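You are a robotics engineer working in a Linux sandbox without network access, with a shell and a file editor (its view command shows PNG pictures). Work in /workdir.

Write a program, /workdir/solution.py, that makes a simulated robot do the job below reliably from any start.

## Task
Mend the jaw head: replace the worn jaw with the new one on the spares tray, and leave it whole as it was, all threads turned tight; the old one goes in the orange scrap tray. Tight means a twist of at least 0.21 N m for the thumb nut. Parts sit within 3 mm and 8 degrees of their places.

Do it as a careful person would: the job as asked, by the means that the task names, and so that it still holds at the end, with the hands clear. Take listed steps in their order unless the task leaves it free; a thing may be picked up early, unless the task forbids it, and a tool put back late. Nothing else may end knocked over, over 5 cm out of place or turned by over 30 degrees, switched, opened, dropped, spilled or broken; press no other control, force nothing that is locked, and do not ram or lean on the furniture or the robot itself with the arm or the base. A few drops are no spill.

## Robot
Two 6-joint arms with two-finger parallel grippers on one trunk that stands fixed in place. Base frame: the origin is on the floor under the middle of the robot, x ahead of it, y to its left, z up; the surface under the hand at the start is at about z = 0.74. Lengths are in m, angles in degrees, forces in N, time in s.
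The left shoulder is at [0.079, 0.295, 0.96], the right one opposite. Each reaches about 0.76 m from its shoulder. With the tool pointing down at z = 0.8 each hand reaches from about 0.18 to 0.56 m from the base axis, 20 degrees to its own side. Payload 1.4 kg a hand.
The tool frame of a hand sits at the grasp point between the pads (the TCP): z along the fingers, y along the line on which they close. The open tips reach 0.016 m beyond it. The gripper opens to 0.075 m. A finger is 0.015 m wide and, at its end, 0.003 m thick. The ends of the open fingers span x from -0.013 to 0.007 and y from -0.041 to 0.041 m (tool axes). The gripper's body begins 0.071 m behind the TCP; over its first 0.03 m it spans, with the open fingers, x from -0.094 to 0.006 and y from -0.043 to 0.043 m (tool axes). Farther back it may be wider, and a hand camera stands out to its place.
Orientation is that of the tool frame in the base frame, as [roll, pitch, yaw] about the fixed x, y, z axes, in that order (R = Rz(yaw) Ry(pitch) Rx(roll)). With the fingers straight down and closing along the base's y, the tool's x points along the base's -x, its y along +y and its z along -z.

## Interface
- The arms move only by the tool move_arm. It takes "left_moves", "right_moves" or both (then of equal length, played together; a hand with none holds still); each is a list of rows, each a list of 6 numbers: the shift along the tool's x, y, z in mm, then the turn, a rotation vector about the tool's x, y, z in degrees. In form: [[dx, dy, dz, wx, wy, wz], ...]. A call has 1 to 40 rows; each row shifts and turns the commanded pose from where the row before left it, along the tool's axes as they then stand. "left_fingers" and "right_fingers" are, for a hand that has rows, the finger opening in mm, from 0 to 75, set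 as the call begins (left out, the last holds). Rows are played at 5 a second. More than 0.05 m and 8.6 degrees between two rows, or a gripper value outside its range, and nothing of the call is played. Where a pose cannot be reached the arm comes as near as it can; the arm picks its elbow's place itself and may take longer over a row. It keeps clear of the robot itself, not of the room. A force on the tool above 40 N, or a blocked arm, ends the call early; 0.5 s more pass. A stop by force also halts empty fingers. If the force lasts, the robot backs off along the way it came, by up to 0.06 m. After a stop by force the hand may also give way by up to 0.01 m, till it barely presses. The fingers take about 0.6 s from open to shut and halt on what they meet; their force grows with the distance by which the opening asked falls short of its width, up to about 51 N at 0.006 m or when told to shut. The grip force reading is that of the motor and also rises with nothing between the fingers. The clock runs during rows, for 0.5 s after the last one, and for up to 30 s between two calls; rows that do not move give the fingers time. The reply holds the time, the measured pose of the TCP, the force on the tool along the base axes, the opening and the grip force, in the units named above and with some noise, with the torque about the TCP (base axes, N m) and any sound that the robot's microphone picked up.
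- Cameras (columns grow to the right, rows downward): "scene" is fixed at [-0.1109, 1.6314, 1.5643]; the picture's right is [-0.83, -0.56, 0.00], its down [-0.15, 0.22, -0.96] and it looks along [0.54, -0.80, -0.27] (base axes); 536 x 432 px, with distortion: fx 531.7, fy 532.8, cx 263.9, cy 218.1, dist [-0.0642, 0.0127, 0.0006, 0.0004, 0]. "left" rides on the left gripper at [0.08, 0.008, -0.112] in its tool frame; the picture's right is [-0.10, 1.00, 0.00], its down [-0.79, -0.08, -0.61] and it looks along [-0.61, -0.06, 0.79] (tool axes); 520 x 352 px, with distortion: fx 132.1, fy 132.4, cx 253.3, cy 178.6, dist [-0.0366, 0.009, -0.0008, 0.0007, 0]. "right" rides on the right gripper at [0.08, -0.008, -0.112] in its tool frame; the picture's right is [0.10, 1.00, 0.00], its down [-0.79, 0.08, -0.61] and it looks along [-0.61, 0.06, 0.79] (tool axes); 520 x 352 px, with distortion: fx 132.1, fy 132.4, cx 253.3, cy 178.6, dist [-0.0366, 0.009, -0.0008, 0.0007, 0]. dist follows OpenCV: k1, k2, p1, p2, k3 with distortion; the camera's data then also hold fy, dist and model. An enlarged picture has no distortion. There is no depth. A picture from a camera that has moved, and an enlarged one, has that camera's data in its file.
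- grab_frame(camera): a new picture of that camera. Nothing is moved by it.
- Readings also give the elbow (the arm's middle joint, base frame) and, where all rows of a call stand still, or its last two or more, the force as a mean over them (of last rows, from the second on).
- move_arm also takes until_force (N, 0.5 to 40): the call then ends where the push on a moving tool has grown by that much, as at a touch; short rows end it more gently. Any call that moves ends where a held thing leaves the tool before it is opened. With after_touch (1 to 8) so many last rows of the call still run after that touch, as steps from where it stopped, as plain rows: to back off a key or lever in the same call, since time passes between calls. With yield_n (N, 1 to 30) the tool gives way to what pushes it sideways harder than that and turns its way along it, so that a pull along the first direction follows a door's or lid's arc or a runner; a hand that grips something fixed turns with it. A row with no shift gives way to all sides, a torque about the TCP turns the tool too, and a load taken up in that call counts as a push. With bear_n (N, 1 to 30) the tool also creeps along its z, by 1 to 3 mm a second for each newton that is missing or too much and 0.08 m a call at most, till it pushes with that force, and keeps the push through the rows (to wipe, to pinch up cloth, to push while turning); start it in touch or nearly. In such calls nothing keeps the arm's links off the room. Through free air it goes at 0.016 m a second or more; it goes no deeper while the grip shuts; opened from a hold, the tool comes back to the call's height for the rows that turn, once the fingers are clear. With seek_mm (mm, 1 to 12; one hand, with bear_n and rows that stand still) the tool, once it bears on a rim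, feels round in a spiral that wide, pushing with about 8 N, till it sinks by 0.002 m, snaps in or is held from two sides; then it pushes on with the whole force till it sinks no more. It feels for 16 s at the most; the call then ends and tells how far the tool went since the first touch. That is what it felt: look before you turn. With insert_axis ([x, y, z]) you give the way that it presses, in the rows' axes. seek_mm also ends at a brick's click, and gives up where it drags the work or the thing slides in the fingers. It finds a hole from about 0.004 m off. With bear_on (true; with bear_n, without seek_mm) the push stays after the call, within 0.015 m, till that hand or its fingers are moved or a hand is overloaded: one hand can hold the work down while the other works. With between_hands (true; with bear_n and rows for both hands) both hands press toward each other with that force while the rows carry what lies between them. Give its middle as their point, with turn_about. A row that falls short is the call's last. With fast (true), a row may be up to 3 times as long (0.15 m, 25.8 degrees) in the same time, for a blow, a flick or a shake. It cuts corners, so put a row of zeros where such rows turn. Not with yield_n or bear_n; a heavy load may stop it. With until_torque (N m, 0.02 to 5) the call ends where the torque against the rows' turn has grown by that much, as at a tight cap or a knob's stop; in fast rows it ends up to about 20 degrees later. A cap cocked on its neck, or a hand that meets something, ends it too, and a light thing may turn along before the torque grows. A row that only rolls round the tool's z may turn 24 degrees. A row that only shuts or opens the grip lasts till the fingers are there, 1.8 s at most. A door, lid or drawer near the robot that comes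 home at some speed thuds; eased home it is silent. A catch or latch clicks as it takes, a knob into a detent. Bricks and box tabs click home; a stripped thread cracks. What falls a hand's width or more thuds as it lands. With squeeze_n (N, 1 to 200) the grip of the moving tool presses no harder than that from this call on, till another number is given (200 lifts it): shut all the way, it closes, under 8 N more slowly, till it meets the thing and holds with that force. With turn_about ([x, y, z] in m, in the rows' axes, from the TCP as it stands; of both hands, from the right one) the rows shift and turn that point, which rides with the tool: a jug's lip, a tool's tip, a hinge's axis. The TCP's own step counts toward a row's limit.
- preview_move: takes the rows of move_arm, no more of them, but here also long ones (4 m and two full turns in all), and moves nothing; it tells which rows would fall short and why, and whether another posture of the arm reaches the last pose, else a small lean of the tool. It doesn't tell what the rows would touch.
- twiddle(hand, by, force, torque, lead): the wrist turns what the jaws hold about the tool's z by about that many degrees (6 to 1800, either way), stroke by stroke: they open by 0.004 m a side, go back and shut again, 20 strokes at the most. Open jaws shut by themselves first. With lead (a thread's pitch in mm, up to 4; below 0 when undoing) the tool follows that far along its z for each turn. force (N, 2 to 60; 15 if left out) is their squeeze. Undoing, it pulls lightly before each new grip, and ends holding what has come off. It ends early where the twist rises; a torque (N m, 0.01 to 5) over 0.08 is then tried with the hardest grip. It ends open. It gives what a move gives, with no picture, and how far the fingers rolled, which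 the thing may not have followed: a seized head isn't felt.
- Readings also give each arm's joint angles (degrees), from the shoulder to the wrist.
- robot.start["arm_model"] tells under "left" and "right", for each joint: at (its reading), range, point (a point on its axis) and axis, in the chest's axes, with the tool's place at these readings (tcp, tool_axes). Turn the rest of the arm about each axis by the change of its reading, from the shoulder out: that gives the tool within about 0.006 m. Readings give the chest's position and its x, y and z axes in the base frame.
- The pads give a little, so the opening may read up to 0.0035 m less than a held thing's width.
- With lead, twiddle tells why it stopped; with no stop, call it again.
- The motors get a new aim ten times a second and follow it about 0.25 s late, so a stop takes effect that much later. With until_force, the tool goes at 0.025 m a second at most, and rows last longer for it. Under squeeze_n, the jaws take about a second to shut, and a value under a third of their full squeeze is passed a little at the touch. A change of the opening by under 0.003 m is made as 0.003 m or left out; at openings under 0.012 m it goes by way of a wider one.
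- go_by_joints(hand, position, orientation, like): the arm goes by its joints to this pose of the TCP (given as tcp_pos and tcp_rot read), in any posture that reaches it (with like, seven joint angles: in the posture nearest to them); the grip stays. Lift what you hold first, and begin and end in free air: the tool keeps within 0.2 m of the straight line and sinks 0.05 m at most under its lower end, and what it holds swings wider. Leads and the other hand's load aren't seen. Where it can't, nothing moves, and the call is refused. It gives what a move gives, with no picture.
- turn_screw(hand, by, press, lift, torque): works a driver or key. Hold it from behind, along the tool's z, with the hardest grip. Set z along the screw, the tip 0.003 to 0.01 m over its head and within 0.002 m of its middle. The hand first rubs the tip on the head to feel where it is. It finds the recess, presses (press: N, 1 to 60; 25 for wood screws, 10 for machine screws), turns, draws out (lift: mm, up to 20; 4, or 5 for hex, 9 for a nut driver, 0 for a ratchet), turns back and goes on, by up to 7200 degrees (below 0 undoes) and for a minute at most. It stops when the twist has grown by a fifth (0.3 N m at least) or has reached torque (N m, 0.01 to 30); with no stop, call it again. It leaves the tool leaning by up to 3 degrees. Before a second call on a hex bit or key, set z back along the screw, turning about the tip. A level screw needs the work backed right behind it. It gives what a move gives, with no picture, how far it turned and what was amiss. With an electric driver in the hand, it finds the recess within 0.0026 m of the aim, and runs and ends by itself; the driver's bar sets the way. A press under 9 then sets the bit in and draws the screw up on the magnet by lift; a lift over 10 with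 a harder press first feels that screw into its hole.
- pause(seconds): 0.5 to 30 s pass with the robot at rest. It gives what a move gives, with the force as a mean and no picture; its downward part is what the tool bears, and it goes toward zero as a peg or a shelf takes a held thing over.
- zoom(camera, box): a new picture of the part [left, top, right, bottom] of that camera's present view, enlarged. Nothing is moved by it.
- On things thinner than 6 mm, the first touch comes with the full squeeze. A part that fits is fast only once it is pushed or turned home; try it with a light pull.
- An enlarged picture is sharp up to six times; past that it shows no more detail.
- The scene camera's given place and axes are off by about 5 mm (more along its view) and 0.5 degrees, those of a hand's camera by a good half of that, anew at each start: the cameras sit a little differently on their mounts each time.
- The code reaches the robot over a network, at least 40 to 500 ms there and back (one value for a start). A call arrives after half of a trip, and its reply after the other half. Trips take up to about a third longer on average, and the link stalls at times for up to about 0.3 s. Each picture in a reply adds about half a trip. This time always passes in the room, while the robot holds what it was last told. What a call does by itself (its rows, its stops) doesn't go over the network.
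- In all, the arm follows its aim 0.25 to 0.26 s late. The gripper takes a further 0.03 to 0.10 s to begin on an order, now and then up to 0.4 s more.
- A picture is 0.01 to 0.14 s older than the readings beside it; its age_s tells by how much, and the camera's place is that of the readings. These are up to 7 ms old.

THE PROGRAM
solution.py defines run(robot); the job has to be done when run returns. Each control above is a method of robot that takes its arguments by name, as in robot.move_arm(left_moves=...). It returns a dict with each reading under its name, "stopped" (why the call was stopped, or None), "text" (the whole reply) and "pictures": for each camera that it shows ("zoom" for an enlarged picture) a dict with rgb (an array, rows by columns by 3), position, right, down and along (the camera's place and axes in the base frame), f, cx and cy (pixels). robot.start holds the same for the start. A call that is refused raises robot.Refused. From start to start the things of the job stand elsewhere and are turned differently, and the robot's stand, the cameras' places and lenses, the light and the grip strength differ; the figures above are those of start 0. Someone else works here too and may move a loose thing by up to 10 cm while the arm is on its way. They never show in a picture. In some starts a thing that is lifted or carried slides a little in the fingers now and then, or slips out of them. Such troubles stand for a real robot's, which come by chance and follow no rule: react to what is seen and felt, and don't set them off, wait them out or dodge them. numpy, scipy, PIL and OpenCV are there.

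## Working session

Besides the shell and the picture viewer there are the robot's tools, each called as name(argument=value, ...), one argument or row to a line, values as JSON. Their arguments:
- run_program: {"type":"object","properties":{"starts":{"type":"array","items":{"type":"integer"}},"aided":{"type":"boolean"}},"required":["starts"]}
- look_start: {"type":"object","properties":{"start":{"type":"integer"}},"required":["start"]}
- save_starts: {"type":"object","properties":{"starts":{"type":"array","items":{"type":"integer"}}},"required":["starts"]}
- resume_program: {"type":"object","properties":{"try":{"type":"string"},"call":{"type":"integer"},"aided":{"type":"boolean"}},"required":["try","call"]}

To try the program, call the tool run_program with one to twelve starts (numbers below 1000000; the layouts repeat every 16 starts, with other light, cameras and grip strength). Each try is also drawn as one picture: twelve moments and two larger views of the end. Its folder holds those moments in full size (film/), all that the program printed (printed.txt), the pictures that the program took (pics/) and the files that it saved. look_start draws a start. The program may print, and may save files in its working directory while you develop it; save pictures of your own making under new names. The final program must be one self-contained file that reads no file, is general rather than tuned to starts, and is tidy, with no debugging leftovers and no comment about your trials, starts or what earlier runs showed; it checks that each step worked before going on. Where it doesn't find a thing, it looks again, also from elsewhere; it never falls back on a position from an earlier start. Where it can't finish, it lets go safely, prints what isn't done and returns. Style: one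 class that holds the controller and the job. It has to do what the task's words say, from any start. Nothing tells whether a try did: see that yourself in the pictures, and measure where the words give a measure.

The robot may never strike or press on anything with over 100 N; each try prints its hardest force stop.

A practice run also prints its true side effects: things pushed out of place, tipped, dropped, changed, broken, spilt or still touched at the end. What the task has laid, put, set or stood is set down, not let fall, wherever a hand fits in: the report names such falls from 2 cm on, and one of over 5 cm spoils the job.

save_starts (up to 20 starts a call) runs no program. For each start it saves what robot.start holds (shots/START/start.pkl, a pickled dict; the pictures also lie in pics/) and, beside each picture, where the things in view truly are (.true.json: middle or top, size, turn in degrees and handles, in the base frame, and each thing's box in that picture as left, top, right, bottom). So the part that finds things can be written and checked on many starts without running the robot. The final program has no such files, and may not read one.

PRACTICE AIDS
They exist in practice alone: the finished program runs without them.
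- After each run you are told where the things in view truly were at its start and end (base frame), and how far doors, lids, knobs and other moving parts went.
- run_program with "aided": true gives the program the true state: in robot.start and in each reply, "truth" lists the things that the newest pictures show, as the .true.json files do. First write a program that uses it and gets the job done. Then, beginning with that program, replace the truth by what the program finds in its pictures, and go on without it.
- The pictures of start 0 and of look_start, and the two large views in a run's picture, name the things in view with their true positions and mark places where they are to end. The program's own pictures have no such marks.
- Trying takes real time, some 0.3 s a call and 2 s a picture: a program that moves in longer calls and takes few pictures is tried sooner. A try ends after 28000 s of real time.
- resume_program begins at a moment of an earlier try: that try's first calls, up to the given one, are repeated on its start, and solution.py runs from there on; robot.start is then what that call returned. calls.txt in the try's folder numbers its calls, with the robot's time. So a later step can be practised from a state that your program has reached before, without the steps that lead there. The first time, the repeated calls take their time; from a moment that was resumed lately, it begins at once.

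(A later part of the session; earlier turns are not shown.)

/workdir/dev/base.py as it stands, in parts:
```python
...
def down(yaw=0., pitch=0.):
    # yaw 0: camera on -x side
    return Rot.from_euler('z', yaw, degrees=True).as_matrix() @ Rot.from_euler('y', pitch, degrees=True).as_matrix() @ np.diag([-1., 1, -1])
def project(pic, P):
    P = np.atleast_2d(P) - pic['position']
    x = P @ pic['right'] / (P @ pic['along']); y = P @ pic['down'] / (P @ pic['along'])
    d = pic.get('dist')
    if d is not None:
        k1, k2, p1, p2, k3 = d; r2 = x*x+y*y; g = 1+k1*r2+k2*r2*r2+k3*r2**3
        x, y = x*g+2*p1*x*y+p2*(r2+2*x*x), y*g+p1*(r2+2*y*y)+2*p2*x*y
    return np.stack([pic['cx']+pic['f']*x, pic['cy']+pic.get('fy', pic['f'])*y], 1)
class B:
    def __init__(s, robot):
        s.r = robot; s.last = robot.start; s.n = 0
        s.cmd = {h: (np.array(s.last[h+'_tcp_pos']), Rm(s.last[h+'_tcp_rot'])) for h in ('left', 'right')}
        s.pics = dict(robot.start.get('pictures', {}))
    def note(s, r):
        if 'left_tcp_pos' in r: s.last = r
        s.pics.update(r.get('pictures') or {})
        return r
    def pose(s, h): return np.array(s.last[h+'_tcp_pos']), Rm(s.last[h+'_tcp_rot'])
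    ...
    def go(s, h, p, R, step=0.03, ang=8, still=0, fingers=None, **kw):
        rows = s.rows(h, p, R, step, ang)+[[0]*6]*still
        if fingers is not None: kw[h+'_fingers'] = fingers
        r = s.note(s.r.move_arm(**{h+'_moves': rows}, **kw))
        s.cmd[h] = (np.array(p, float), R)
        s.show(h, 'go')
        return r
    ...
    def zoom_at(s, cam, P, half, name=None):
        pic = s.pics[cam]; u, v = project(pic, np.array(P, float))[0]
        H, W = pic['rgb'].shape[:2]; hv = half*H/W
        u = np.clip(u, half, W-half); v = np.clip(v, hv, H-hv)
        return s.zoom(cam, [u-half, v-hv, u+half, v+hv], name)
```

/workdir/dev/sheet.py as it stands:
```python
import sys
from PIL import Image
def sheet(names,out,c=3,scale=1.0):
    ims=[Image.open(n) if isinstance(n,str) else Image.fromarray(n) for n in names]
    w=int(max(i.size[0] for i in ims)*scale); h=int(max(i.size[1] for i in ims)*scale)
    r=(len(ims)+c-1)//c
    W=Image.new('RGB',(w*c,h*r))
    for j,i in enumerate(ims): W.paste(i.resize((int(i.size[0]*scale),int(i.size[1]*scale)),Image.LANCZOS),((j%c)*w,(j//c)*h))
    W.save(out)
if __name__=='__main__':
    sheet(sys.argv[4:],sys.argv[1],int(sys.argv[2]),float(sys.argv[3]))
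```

View /tmp/a.png

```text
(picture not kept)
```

```bash
cd /workdir; cat > dev/vis.py <<'EOF'
import cv2
import numpy as np
from scipy.spatial.transform import Rotation

# ---------------------------------------------------------------- rigid motions (4 x 4, mm)

def frame(p=(0, 0, 0), yaw=0.0, R=None):
    T = np.eye(4)
    T[:3, :3] = Rotation.from_euler('z', yaw, degrees=True).as_matrix() if R is None else R
    T[:3, 3] = p
    return T

def turn(rotvec):
    return frame(R=Rotation.from_rotvec(rotvec, degrees=True).as_matrix())

def inv(T):
    return frame(-T[:3, :3].T @ T[:3, 3], R=T[:3, :3].T)

def apply(T, points):
    return np.asarray(points, float) @ T[:3, :3].T + T[:3, 3]

def twist(T):
    """Shift (mm) and rotation vector (degrees) of T."""
    return np.r_[T[:3, 3], Rotation.from_matrix(T[:3, :3]).as_rotvec(degrees=True)]

def untwist(v):
    return frame(v[:3]) @ turn(v[3:])

def heading(T):
    return np.degrees(np.arctan2(T[1, 0], T[0, 0]))

def lean(T):
    return np.degrees(np.arccos(np.clip(T[2, 2], -1, 1)))

def wrap(angle, period=360.0):
    return (angle + period / 2) % period - period / 2

# ---------------------------------------------------------------- shapes

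def rect(x0, x1, y0, y1):
    return np.array([[x0, y0], [x1, y0], [x1, y1], [x0, y1]], float)

def ngon(x, y, r, n=16):
    a = np.arange(n) * 2 * np.pi / n
    return np.c_[x + r * np.cos(a), y + r * np.sin(a)]

def segment(a, b, n=None, step=3.0):
    """Edge samples (point, tangent) along a straight edge."""
    a, b = np.array(a, float), np.array(b, float)
    length = np.linalg.norm(b - a)
    n = n or max(2, int(length / step))
    return np.c_[a + np.outer((np.arange(n) + .5) / n, b - a), np.tile((b - a) / length, (n, 1))]

def loop(poly, z, n=None, step=3.0):
    return np.vstack([segment([*a, z], [*b, z], n, step) for a, b in zip(poly, np.roll(poly, -1, 0))])

def uprights(poly, z0, z1, n=3):
    return np.vstack([segment([*a, z0], [*a, z1], n) for a in poly])

def circle(x, y, r, z, n=24):
    a = (np.arange(n) + .5) * 2 * np.pi / n
    c, s, o = np.cos(a), np.sin(a), np.zeros(n)
    return np.c_[x + r * c, y + r * s, z + o, -s, c, o]

def prism(poly, z0, z1):
    """Half spaces (normal, offset) of an upright convex prism."""
    d = np.roll(poly, -1, 0) - poly
    n = np.c_[d[:, 1], -d[:, 0]] / np.linalg.norm(d, axis=1)[:, None]
    return np.vstack([np.c_[n, np.zeros(len(n)), (n * poly).sum(1)], [0, 0, 1, z1], [0, 0, -1, -z0]])

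def shape(edges=(), rods=(), solids=()):
    """Sharp edges, upright cylinders (x, y, r, z0, z1) and the convex solids that hide things."""
    solids = list(solids) + [prism(ngon(x, y, r), z0, z1) for x, y, r, z0, z1 in rods]
    return dict(edges=np.vstack(edges) if len(edges) else np.zeros((0, 6)), rods=list(rods), solids=solids)

def moved_solids(solids, T):
    return [np.c_[s[:, :3] @ T[:3, :3].T, s[:, 3] + s[:, :3] @ T[:3, :3].T @ T[:3, 3]] for s in solids]

def merge(*placed):
    """One shape out of (shape, upright pose) pairs."""
    edges, rods, solids = [], [], []
    for s, T in placed:
        edges.append(np.c_[apply(T, s['edges'][:, :3]), s['edges'][:, 3:] @ T[:3, :3].T])
        rods += [(*apply(T, [x, y, 0])[:2], r, z0 + T[2, 3], z1 + T[2, 3]) for x, y, r, z0, z1 in s['rods']]
        solids += moved_solids(s['solids'], T)
    return dict(edges=np.vstack(edges), rods=rods, solids=solids)

def outline(s, eye, n=5):
    """The shape's edge samples, with the cylinders' flanks as seen from eye."""
    rows = [s['edges']]
    for x, y, r, z0, z1 in s['rods']:
        d = eye[:2] - [x, y]
        half = np.arccos(min(1.0, r / np.linalg.norm(d)))
        for a in np.arctan2(d[1], d[0]) + np.array([half, -half]):
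            u, v = x + r * np.cos(a), y + r * np.sin(a)
            rows.append(segment([u, v, z0], [u, v, z1], n))
    return np.vstack(rows)

def hidden(points, eye, solids, slack=0.35):
    """Which points have one of the solids between them and the eye."""
    if not solids or not len(points):
        return np.zeros(len(points), bool)
    planes = np.vstack(solids).astype(np.float32)
    first = np.cumsum([0] + [len(s) for s in solids[:-1]])
    room = planes[:, 3] - np.float32(slack) - points.astype(np.float32) @ planes[:, :3].T
    rate = (eye - points).astype(np.float32) @ planes[:, :3].T
    rate[np.abs(rate) < 1e-6] = 1e-6
    t = room / rate
    enter = np.maximum.reduceat(np.where(rate < 0, t, 0), first, axis=1)
    leave = np.minimum.reduceat(np.where(rate > 0, t, 1), first, axis=1)
    return (np.minimum(leave, 1) > np.maximum(enter, 0)).any(1)

# ---------------------------------------------------------------- pictures

def camera_pose(pic):
    R = Rotation.from_matrix(np.c_[pic['right'], pic['down'], pic['along']]).as_matrix()
    return frame(np.array(pic['position']) * 1000, R=R)

def pixels(pic, P):
    """Pixels of points that are given in the camera's frame."""
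    z = np.maximum(P[..., 2], 1e-3)
    x, y = P[..., 0] / z, P[..., 1] / z
    if pic.get('dist') is not None:
        k1, k2, p1, p2, k3 = pic['dist']
        r2 = np.minimum(x * x + y * y, 9.0)
        g = 1 + r2 * (k1 + r2 * (k2 + r2 * k3))
        x, y = x * g + 2 * p1 * x * y + p2 * (r2 + 2 * x * x), y * g + p1 * (r2 + 2 * y * y) + 2 * p2 * x * y
    return np.stack([pic['cx'] + pic['f'] * x, pic['cy'] + pic.get('fy', pic['f']) * y], -1)

def inside(pic, uv, margin=3):
    h, w = pic['rgb'].shape[:2]
    return (uv[..., 0] > margin) & (uv[..., 0] < w - 1 - margin) & (uv[..., 1] > margin) & (uv[..., 1] < h - 1 - margin)

def tones(pic):
    """Brightness and two colour differences, on a scale on which dark edges count too."""
    if 'tones' not in pic:
        r, g, b = cv2.split(np.log(cv2.GaussianBlur(pic['rgb'].astype(np.float32), (0, 0), 0.7) + 25))
        pic['tones'] = cv2.merge([(r + 2 * g + b) / 4, r - g, 0.7 * (g - b)])
    return pic['tones']

def sample(image, uv):
    uv = uv.astype(np.float32)
    return cv2.remap(image, uv[..., 0], uv[..., 1], cv2.INTER_LINEAR, borderMode=cv2.BORDER_REPLICATE)

def project_edges(pic, T, edges):
    """Pixels, unit normals and camera-frame points of edge samples; T leads into the camera's frame."""
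    P = apply(T, edges[:, :3])
    uv = pixels(pic, P)
    t = pixels(pic, P + 0.1 * edges[:, 3:] @ T[:3, :3].T) - uv
    t /= np.linalg.norm(t, axis=1)[:, None] + 1e-12
    return uv, np.c_[t[:, 1], -t[:, 0]], P

def edge_pull(pic, uv, normal, sigma):
    """For each sample: the way along its normal to the edge nearby (pixels), and how clear that edge is (0..1)."""
    step = 0.5 if sigma < 2 else 1.0
    reach = int(np.ceil((2.5 * sigma + 1.5) / step))
    s = np.arange(-reach, reach + 1) * step
    along = np.c_[-normal[:, 1], normal[:, 0]]
    line = uv[:, None] + normal[:, None] * s[None, :, None]
    profile = sum(sample(tones(pic), line + k * along[:, None]) for k in (-3, -1.5, 0, 1.5, 3)) / 5
    slope = np.linalg.norm(profile[:, 2:] - profile[:, :-2], axis=2) / (2 * step)
    a, b, c = slope[:, :-2], slope[:, 1:-1], slope[:, 2:]
    place = s[2:-2] + step * np.clip((a - c) / np.minimum(2 * (a - 2 * b + c), -1e-9), -.5, .5)
    weight = ((b >= a) & (b > c)) * b ** 2 / (b ** 2 + 0.03 ** 2) * np.sqrt(b / 0.1) * np.exp(-0.5 * (place / sigma) ** 2)
    total = weight.sum(1)
    return (weight * place).sum(1) / (total + 1e-9), total / (total + 0.25)
EOF
cat > dev/geo.py <<'EOF'
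from vis import *
G0=dict(bx0=-58,bx1=80,by=93,bz=20,bc=2,post_r=9,br_z0=65,br_z1=73,br_x=21,br_y=86,fun_r=19,fun_z=95,fun_ri=12.5,fun_zi=89,
 nut_r=15.2,nut_z0=77,nut_z1=87,nut_ri=4,stud_r=3,stud_z=86,ring_r=53.5,ring_z0=56,ring_z1=63,tab_y=7,tab_x=-88,knob_x=-79,knob_r=7,knob_z=88,
 bp_x=68,bp_r=5,bp_z=70,ear_y=117,ear_x=12,ear_z=4,bolt_y=107,bolt_r=5,bolt_z=7,pin_d=33,pin_r=2.5,pin_z=63)
def assembled(g):
    class A: pass
    a=A(); a.__dict__.update(g)
    E=[];rods=[];S=[]
    b=rect(a.bx0,a.bx1,-a.by,a.by); bt=rect(a.bx0+a.bc,a.bx1-a.bc,-a.by+a.bc,a.by-a.bc)
    E+=[loop(b,a.bz-a.bc,30),loop(b,a.bc,30)]; S+=[prism(b,0,a.bz-a.bc)]
    br=rect(-a.br_x,a.br_x,-a.br_y,a.br_y); E+=[loop(br,a.br_z0,30),loop(br,a.br_z1,30),uprights(br,a.br_z0,a.br_z1)]; S+=[prism(br,a.br_z0,a.br_z1)]
    rods+=[(0,0,a.fun_r,a.br_z1,a.fun_z)]; E+=[circle(0,0,a.fun_r,a.fun_z,40),circle(0,0,a.fun_r,a.br_z1,40)]
    for y in (-70,70):
        rods+=[(0,y,a.post_r,a.bz,a.br_z0),(0,y,a.nut_r,a.nut_z0,a.nut_z1)]
        E+=[circle(0,y,a.post_r,a.bz),circle(0,y,a.nut_r,a.nut_z0,36),circle(0,y,a.nut_r,a.nut_z1,36),circle(0,y,a.nut_ri,a.nut_z1,16)]
        sg=np.sign(y)
        e=rect(-a.ear_x,a.ear_x,*sorted([sg*a.by,sg*a.ear_y])); E+=[loop(e,a.ear_z,6)]
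        E+=[circle(0,sg*a.bolt_y,a.bolt_r,a.bolt_z,12)]
    rods+=[(0,0,a.ring_r,a.ring_z0,a.ring_z1),(a.knob_x,0,a.knob_r,a.ring_z1,a.knob_z),(a.bp_x,0,a.bp_r,a.bz,a.bp_z)]
    E+=[circle(0,0,a.ring_r,a.ring_z0,90),circle(0,0,a.ring_r,a.ring_z1,90),circle(a.knob_x,0,a.knob_r,a.knob_z),circle(a.bp_x,0,a.bp_r,a.bp_z)]
    t=rect(a.tab_x,-53,-a.tab_y,a.tab_y); E+=[loop(t,a.ring_z1,8),loop(t,a.ring_z0,8)]; S+=[prism(t,a.ring_z0,a.ring_z1)]
    for k in range(4):
        an=np.radians(45+90*k); E+=[circle(a.pin_d*np.cos(an),a.pin_d*np.sin(an),a.pin_r,a.pin_z,10)]
    return shape(E,rods,S)
def draw(pic,T,sh,extra=(),scale=2,col=(0,255,0),img=None):
    if img is None: img=cv2.resize(pic['rgb'],None,fx=scale,fy=scale,interpolation=cv2.INTER_CUBIC)
    eye=inv(T)[:3,3]; E=outline(sh,eye); E=E[~hidden(E[:,:3],eye,sh['solids']+list(extra))]
    uv,n,P=project_edges(pic,T,E)
    for (u,v),(a,b),z in zip(uv,n,P[:,2]):
        if z>5 and abs(u)<2000 and abs(v)<2000:
            u=(u+.5)*scale-.5; v=(v+.5)*scale-.5
            cv2.line(img,(int((u-2*b)*16),int((v+2*a)*16)),(int((u+2*b)*16),int((v-2*a)*16)),col,1,cv2.LINE_AA,4)
    return img
EOF
cat > /tmp/t.py <<'EOF'
import sys,pickle; sys.path.insert(0,'dev')
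from geo import *; from sheet import sheet
H=frame([525,130,740]); sh=assembled(G0); ims=[]
for k in (0,3,5,7):
    d=pickle.load(open(f'runs/004_start8/A{k}.pkl','rb')); pic=d['pic']
    ims.append(draw(pic,inv(camera_pose(pic))@H,sh,scale=1.5))
sheet(ims,'/tmp/a.png',2)
EOF
python3 /tmp/t.py
```

```text
(no output)
```

View /tmp/a.png

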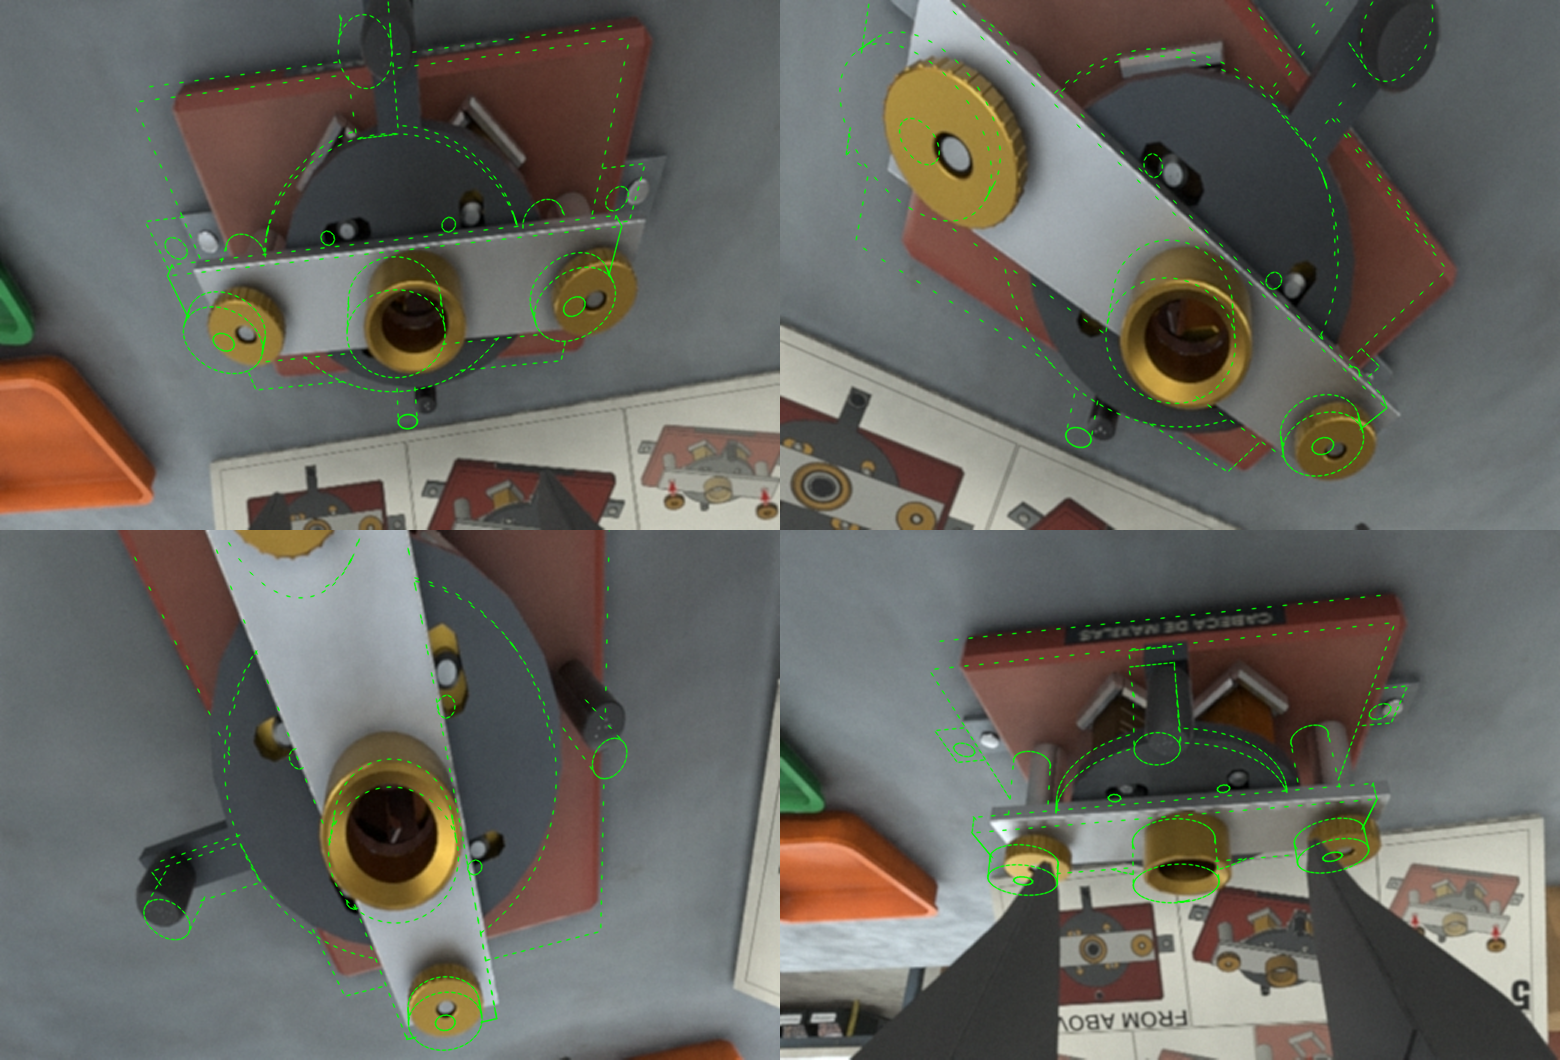

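```bash
cd /workdir; cat >> dev/vis.py <<'EOF'

def seen_edges(pics, T, s, blockers=()):
    """Per picture, the shape's edge samples that are in plain view; blockers are solids in the camera's frame."""
    eye = inv(T)[:3, 3]
    edges = outline(s, eye)
    sight = edges[:, :3] - eye
    sight /= np.linalg.norm(sight, axis=1)[:, None]
    edges = edges[np.abs((sight * edges[:, 3:]).sum(1)) < 0.97]
    edges = edges[~hidden(edges[:, :3], eye, s['solids'])]
    edges = edges[~hidden(apply(T, edges[:, :3]), np.zeros(3), list(blockers))]
    P = apply(T, edges[:, :3])
    return [edges[(P[:, 2] > 15) & inside(pic, pixels(pic, P), 5)] for pic in pics]

def refine(pics, T, s, blockers=(), sigmas=(6, 4, 3, 2, 1.5, 1, 1), give=(10, 10, 10, 5, 5, 5), anchor=None):
    """Fits the pose T (shape to camera) to the edges in the pictures.

    give: how far (mm, degrees, in the shape's axes) the pose may be expected to lie from the anchor.
    Returns the pose, the share of the samples that lie on an edge, and their number."""
    anchor = T if anchor is None else anchor
    prior = np.diag(1 / np.array(give, float) ** 2)
    share, count = 0.0, 0
    for k, sigma in enumerate(sigmas):
        if k % 3 == 0:
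            visible = seen_edges(pics, T, s, blockers)
        for _ in range(2):
            rows, pulls, clear = [], [], []
            for pic, edges in zip(pics, visible):
                if len(edges):
                    uv, normal, P = project_edges(pic, T, edges)
                    pull, c = edge_pull(pic, uv, normal, sigma)
                    rows.append(np.stack([((pixels(pic, apply(T @ untwist(0.01 * d), edges[:, :3])) - uv) * normal).sum(1) * 100
                                          for d in np.eye(6)], 1))
                    pulls.append(pull)
                    clear.append(c)
            if not rows:
                return T, 0.0, 0
            J, pull, clear = np.vstack(rows), np.concatenate(pulls), np.concatenate(clear)
            w = clear / (1 + (pull / sigma) ** 2) / (2 * sigma) ** 2
            off = twist(inv(anchor) @ T)
            T = T @ untwist(np.linalg.solve(J.T @ (J * w[:, None]) + prior, J.T @ (w * pull) - prior @ off))
            share, count = float(np.mean((clear > 0.3) & (np.abs(pull) < 1.2))), len(pull)
    return T, share, count
EOF
cat > dev/ba.py <<'EOF'
from geo import *
def bundle(views, model, g, free, sigmas, extra=None, verbose=True, tol=3.0):
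    """views: list of dict(pics,T,blockers[,model]); g dict; free keys"""
    g=dict(g); g0=dict(g)
    for sigma in sigmas:
        n=len(free); N=n+6*len(views); A=np.zeros((N,N)); b=np.zeros(N); tot=[];good=0
        cache={}
        for vi,v in enumerate(views):
            m=v.get('model',model)
            if m not in cache: cache[m]=(m(g),[m({**g,k:g[k]+0.01}) for k in free])
            sh,shs=cache[m]
            T=v['T']; eye=inv(T)[:3,3]; E=outline(sh,eye); Es=[outline(s,eye) for s in shs]
            sight=E[:,:3]-eye; sight/=np.linalg.norm(sight,axis=1)[:,None]
            ok=~hidden(E[:,:3],eye,sh['solids'])&~hidden(apply(T,E[:,:3]),np.zeros(3),v.get('blockers',[]))&(np.abs((sight*E[:,3:]).sum(1))<0.97)
            for pic in v['pics']:
                P=apply(T,E[:,:3]); m_=ok&(P[:,2]>15)&inside(pic,pixels(pic,P),5)
                if m_.sum()<3: continue
                uv,nn,P=project_edges(pic,T,E[m_]); sg=sigma*max(1,pic['f']/400) if sigma>1.4 else sigma
                pull,c=edge_pull(pic,uv,nn,sg)
                J=np.stack([((pixels(pic,apply(T,e[m_,:3]))-uv)*nn).sum(1)*100 for e in Es]+[((pixels(pic,apply(T@untwist(0.01*d),E[m_,:3]))-uv)*nn).sum(1)*100 for d in np.eye(6)],1)
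                w=c/(1+(pull/sg)**2)/sg**2; idx=np.r_[np.arange(n),n+6*vi+np.arange(6)]
                A[np.ix_(idx,idx)]+=J.T@(J*w[:,None]); b[idx]+=J.T@(w*pull); tot+=list(pull[c>0.3]); good+=len(c)
        A+=np.diag([1/tol**2]*n+[1e-2]*(N-n)); b[:n]-=np.array([g[k]-g0[k] for k in free])/tol**2
        x=np.linalg.solve(A,b)
        for i,k in enumerate(free): g[k]+=x[i]
        for vi,v in enumerate(views): v['T']=v['T']@untwist(x[n+6*vi:n+6*vi+6])
    sd=np.sqrt(np.diag(np.linalg.inv(A)))
    if verbose: print('rms',np.std(tot).round(2),len(tot)/good,' '.join(f'{k}={g[k]:.2f}({sd[i]:.2f})' for i,k in enumerate(free)))
    return g
def hull(points):
    from scipy.spatial import ConvexHull
    e=np.unique(ConvexHull(points).equations.round(6),axis=0); return np.c_[e[:,:3],-e[:,3]]
def tool_pose(last,h):
    return frame(np.array(last[h+'_tcp_pos'])*1000,R=Rotation.from_euler('xyz',last[h+'_tcp_rot'],degrees=True).as_matrix())
def fingers(gap,m=2):
    out=[]
    for s in (1,-1):
        out.append(hull([(x,s*(gap/2+y),z) for x,y,z in [(7+m,-m,16+m),(7+m,3+m,16+m),(-4-m,-m,16+m),(-4-m,3+m,16+m),(7+m,-m,-71),(7+m,34+m,-71),(-60,-m,-71),(-60,34,-71)]]))
    out.append(prism(rect(-94,8,-60,60),-200,-66))
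    return out
EOF
cat > /tmp/t.py <<'EOF'
import sys,pickle,time; sys.path.insert(0,'dev')
from ba import *; from sheet import sheet
np.set_printoptions(precision=2,suppress=True,linewidth=150)
H=frame([525,130,740]); sh=assembled(G0); views=[]
for k in range(9):
    ds=[pickle.load(open(f'runs/004_start8/{c}{k}.pkl','rb')) for c in 'ABCD']; pics=[d['pic'] for d in ds]
    C=camera_pose(pics[0]); tool=tool_pose(ds[0]['last'],'left'); bl=moved_solids(fingers(75),inv(C)@tool)
    T0=inv(C)@H; best=None; t=time.time()
    for dx in (-8,0,8):
      for dy in (-8,0,8):
        T,s,n=refine(pics[:1],T0@frame([dx,dy,0]),sh,bl,sigmas=(12,8,6,4,3,2,1.5))
        if best is None or s>best[1]: best=(T,s,n)
    print(k,best[1:],twist(inv(T0)@best[0]),time.time()-t, twist(inv(tool)@C))
    views.append(dict(pics=pics,T=best[0],blockers=bl,T0=T0,last=ds[0]['last']))
free=[k for k in G0 if k not in ('br_z1','fun_ri','fun_zi','stud_r','stud_z','bc')]
g=bundle(views,assembled,G0,free,[5,5,4,4,3,3,2,2,2,1.5,1.5,1,1,1])
for v in views: print(twist(inv(v['T0'])@v['T']))
pickle.dump((views,g),open('/tmp/ba1.pkl','wb'))
sh=assembled(g)
sheet([draw(views[k]['pics'][j],views[k]['T'],sh,moved_solids(views[k]['blockers'],inv(views[k]['T'])),scale=1.5) for k,j in ((0,0),(3,0),(8,0),(7,1))],'/tmp/a.png',2)
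EOF
python3 /tmp/t.py
```

```text
0 (0.7627586206896552, 725) [-0.47 11.3  -2.64  2.26  0.21  1.22] 0.4521811008453369 [  80.35    7.59 -111.38  -28.55  -31.37   91.75]
1 (0.7153153153153153, 555) [ 0.17  8.05 -2.77  2.21  0.15  1.68] 0.379072904586792 [  80.59    7.49 -111.4   -28.55  -31.32   91.74]
2 (0.7124394184168013, 619) [ 0.27  7.61 -2.73  2.18  0.4   1.14] 0.39056992530822754 [  80.15    7.66 -110.89  -28.53  -31.35   91.7 ]
3 (0.7407407407407407, 621) [-1.31  9.52 -3.04  2.24  0.48  0.85] 0.3829920291900635 [  80.65    7.9  -111.17  -28.54  -31.42   91.75]
4 (0.6822262118491921, 557) [-0.94  8.37 -0.55  3.01  0.68  1.17] 0.37079739570617676 [  80.1     7.28 -111.25  -28.49  -31.23   91.78]
5 (0.6811881188118812, 505) [-0.34 10.93  3.5   3.27  1.39  0.48] 0.34545063972473145 [  79.65    7.59 -110.77  -28.45  -31.31   91.79]
6 (0.6996402877697842, 556) [-4.45  7.37 -4.7   1.67  1.51  0.29] 0.34604954719543457 [  80.37    7.79 -111.11  -28.48  -31.33   91.7 ]
7 (0.7828054298642534, 663) [ 0.86  8.49 -4.2   1.99  0.3   1.32] 0.39447832107543945 [  80.16    7.29 -111.24  -28.5   -31.3    91.73]
8 (0.7495256166982922, 527) [-0.26  7.73 -4.27  1.73  0.69  1.67] 0.3431999683380127 [  80.49    7.44 -111.52  -28.48  -31.32   91.81]
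rms 0.68 0.9290962878137227 bx0=-58.29(0.04) bx1=77.49(0.08) by=91.82(0.05) bz=18.31(0.08) post_r=8.38(0.05) br_z0=65.69(0.03) br_x=21.08(0.01) br_y=85.85(0.03) fun_r=19.83(0.01) fun_z=94.80(0.03) nut_r=15.00(0.01) nut_z0=77.66(0.04) nut_z1=86.71(0.03) nut_ri=4.10(0.02) ring_r=53.66(0.01) ring_z0=56.21(0.05) ring_z1=64.15(0.03) tab_y=7.05(0.02) tab_x=-87.69(0.08) knob_x=-78.87(0.04) knob_r=6.17(0.02) knob_z=88.39(0.06) bp_x=68.60(0.13) bp_r=3.50(0.06) bp_z=64.21(0.21) ear_y=114.01(0.13) ear_x=11.76(0.09) ear_z=3.87(0.19) bolt_y=104.04(0.07) bolt_r=4.71(0.04) bolt_z=7.52(0.11) pin_d=33.00(3.00) pin_r=2.50(3.00) pin_z=63.00(3.00)
[-0.67 11.53 -2.32  2.45  0.43  1.31]
[-0.16  7.96 -2.7   2.17  0.5   1.73]
[-0.01  7.78 -2.44  2.31  0.59  1.31]
[-1.26 10.07 -2.85  2.79  0.55  0.98]
[-0.46  7.19 -1.5   2.41  0.58  0.91]
[0.9  9.63 2.7  2.46 0.25 0.6 ]
[-3.87  9.02 -5.56  2.89  1.13  0.44]
[ 0.41  9.02 -3.7   2.21  0.28  1.46]
[ 0.89  8.16 -4.16  1.88  0.13  1.78]
```

View /tmp/a.png

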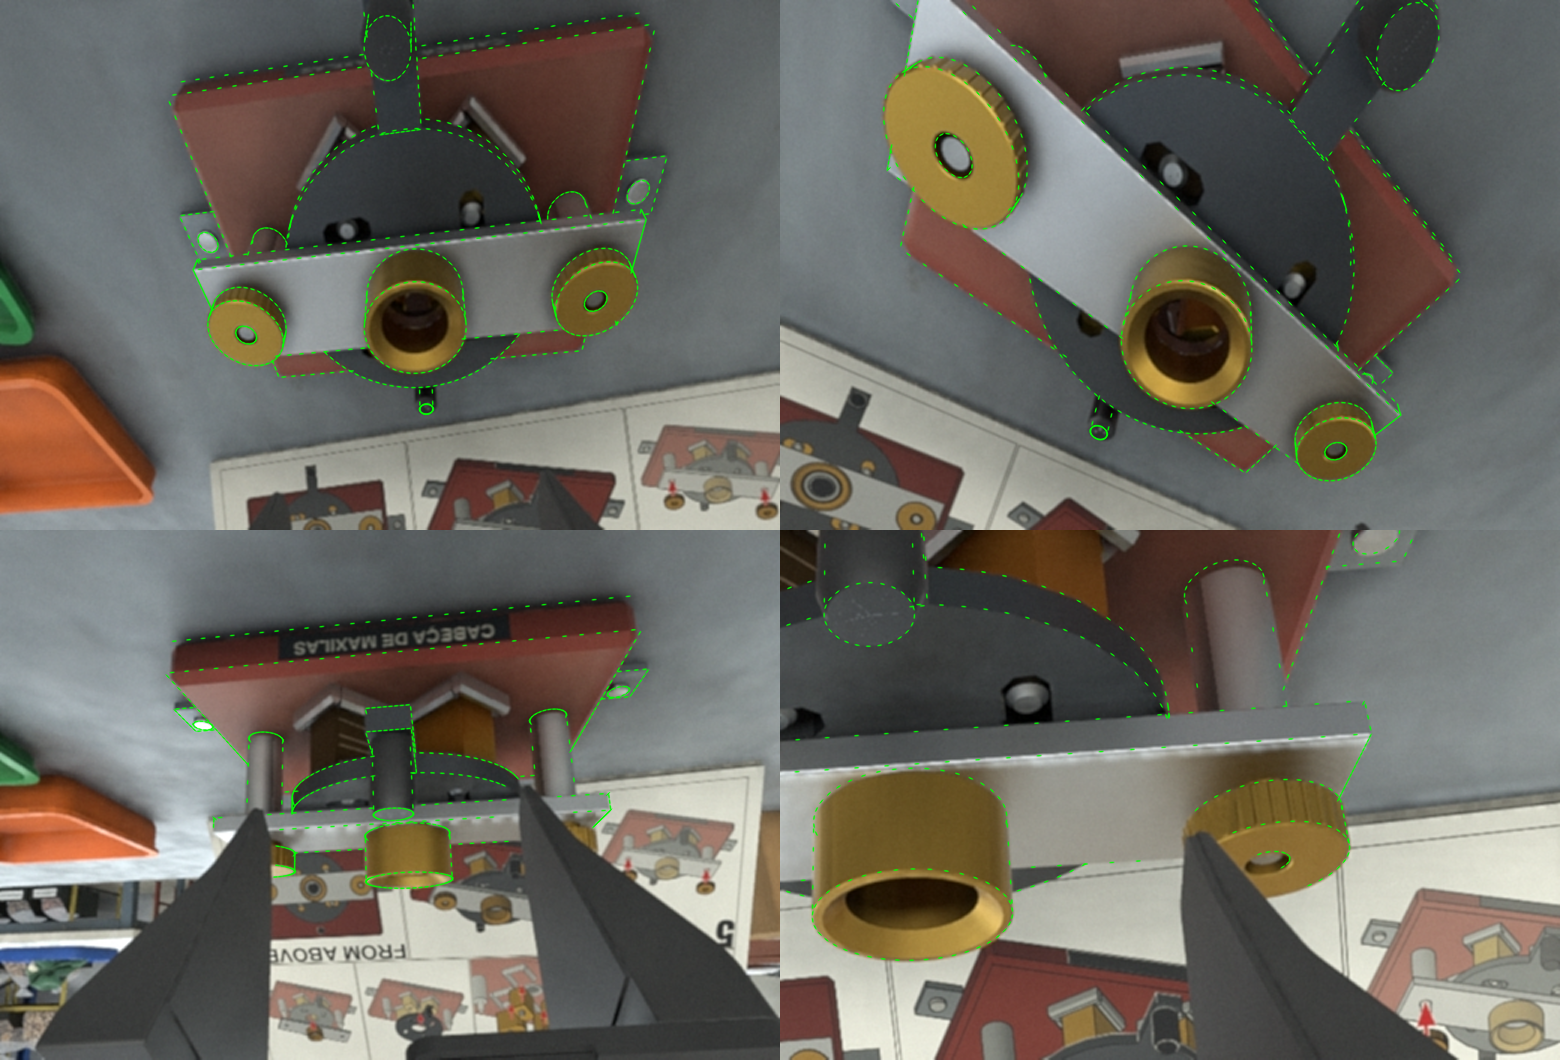

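```bash
cd /workdir
cat dev/base.py > solution.py; cat >> solution.py <<'EOF'
def run(robot):
    b = B(robot)
    T = {t['name']: t for t in robot.start['truth']}
    br = T['funnel bridge']; C = np.array(br['centre']); C[2] = 0.79; hy = br['yaw']+90
    print(C, hy)
    sh = {'left': np.array([0.06,0.3,0]), 'right': np.array([0.06,-0.3,0])}
    park = {'left': [0.25,0.42,0.98], 'right': [0.25,-0.42,0.98]}
    for h in ('left','right'): b.go(h, park[h], down(0,-10), step=0.045)
    for h in ('left','right'):
        for g in (75,45,20):
            b.go(h, park[h], down(0,-10), still=2, fingers=g)
            b.note(robot.grab_frame(camera=h))
            p,R=b.pose(h); b.zoom_at(h, p-0.02*R[:,2], 62, 'G_%s_%d'%(h,g))
    for h in ('left','right'):
        d = C-sh[h]; d[2]=0; r=np.linalg.norm(d); u=d/r; az=np.degrees(np.arctan2(u[1],u[0])); v=np.array([-u[1],u[0],0])
        if r<0.53: poses=[(-0.1,0,0.95,0,10),(0,0,0.92,0,20),(0.02,0,0.90,0,30),(0,0.02,0.90,50,20),(0,0.04,0.90,80,15),(0,-0.02,0.90,-50,20),(0,-0.04,0.90,-80,15),(-0.12,0,0.82,0,30),(-0.15,0.1,0.85,-30,20),(-0.22,-0.05,0.82,10,10),(-0.1,0,0.95,0,10)]
        else: poses=[(0.42-r,0,0.97,0,20),(0.5-r,0,0.92,0,30),(0.45-r,-0.08,0.87,30,25),(0.45-r,0.08,0.87,-30,25),(0.35-r,0,0.85,0,15),(0.55-r,0,0.88,0,45),(0.42-r,0,0.97,0,20)]
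        for k,(a,c,z,y,t) in enumerate(poses):
            p=C+a*u+c*v; p[2]=z
            if k and abs(poses[k-1][2]-z)>0.04: b.go(h,[*( (p+b.cmd[h][0])/2)[:2],0.92],down(az+(y+poses[k-1][3])/2,-25),fingers=75)
            rr=b.go(h,p,down(az+y,-t),still=2,fingers=75)
            if 'out of reach' in rr['text']: print('OOR'); break
            b.note(robot.grab_frame(camera=h))
            dist=np.linalg.norm(b.pics[h]['position']-C)
            b.zoom_at(h,C,min(120,max(50,132*0.135/dist)),'V_%s_%02d'%(h,k))
        b.go(h, park[h], down(0,-10), step=0.045)
    pickle.dump((C,hy,robot.start['arm_model'],robot.start['chest position']),open('meta.pkl','wb'))
EOF
```

```text
(no output)
```

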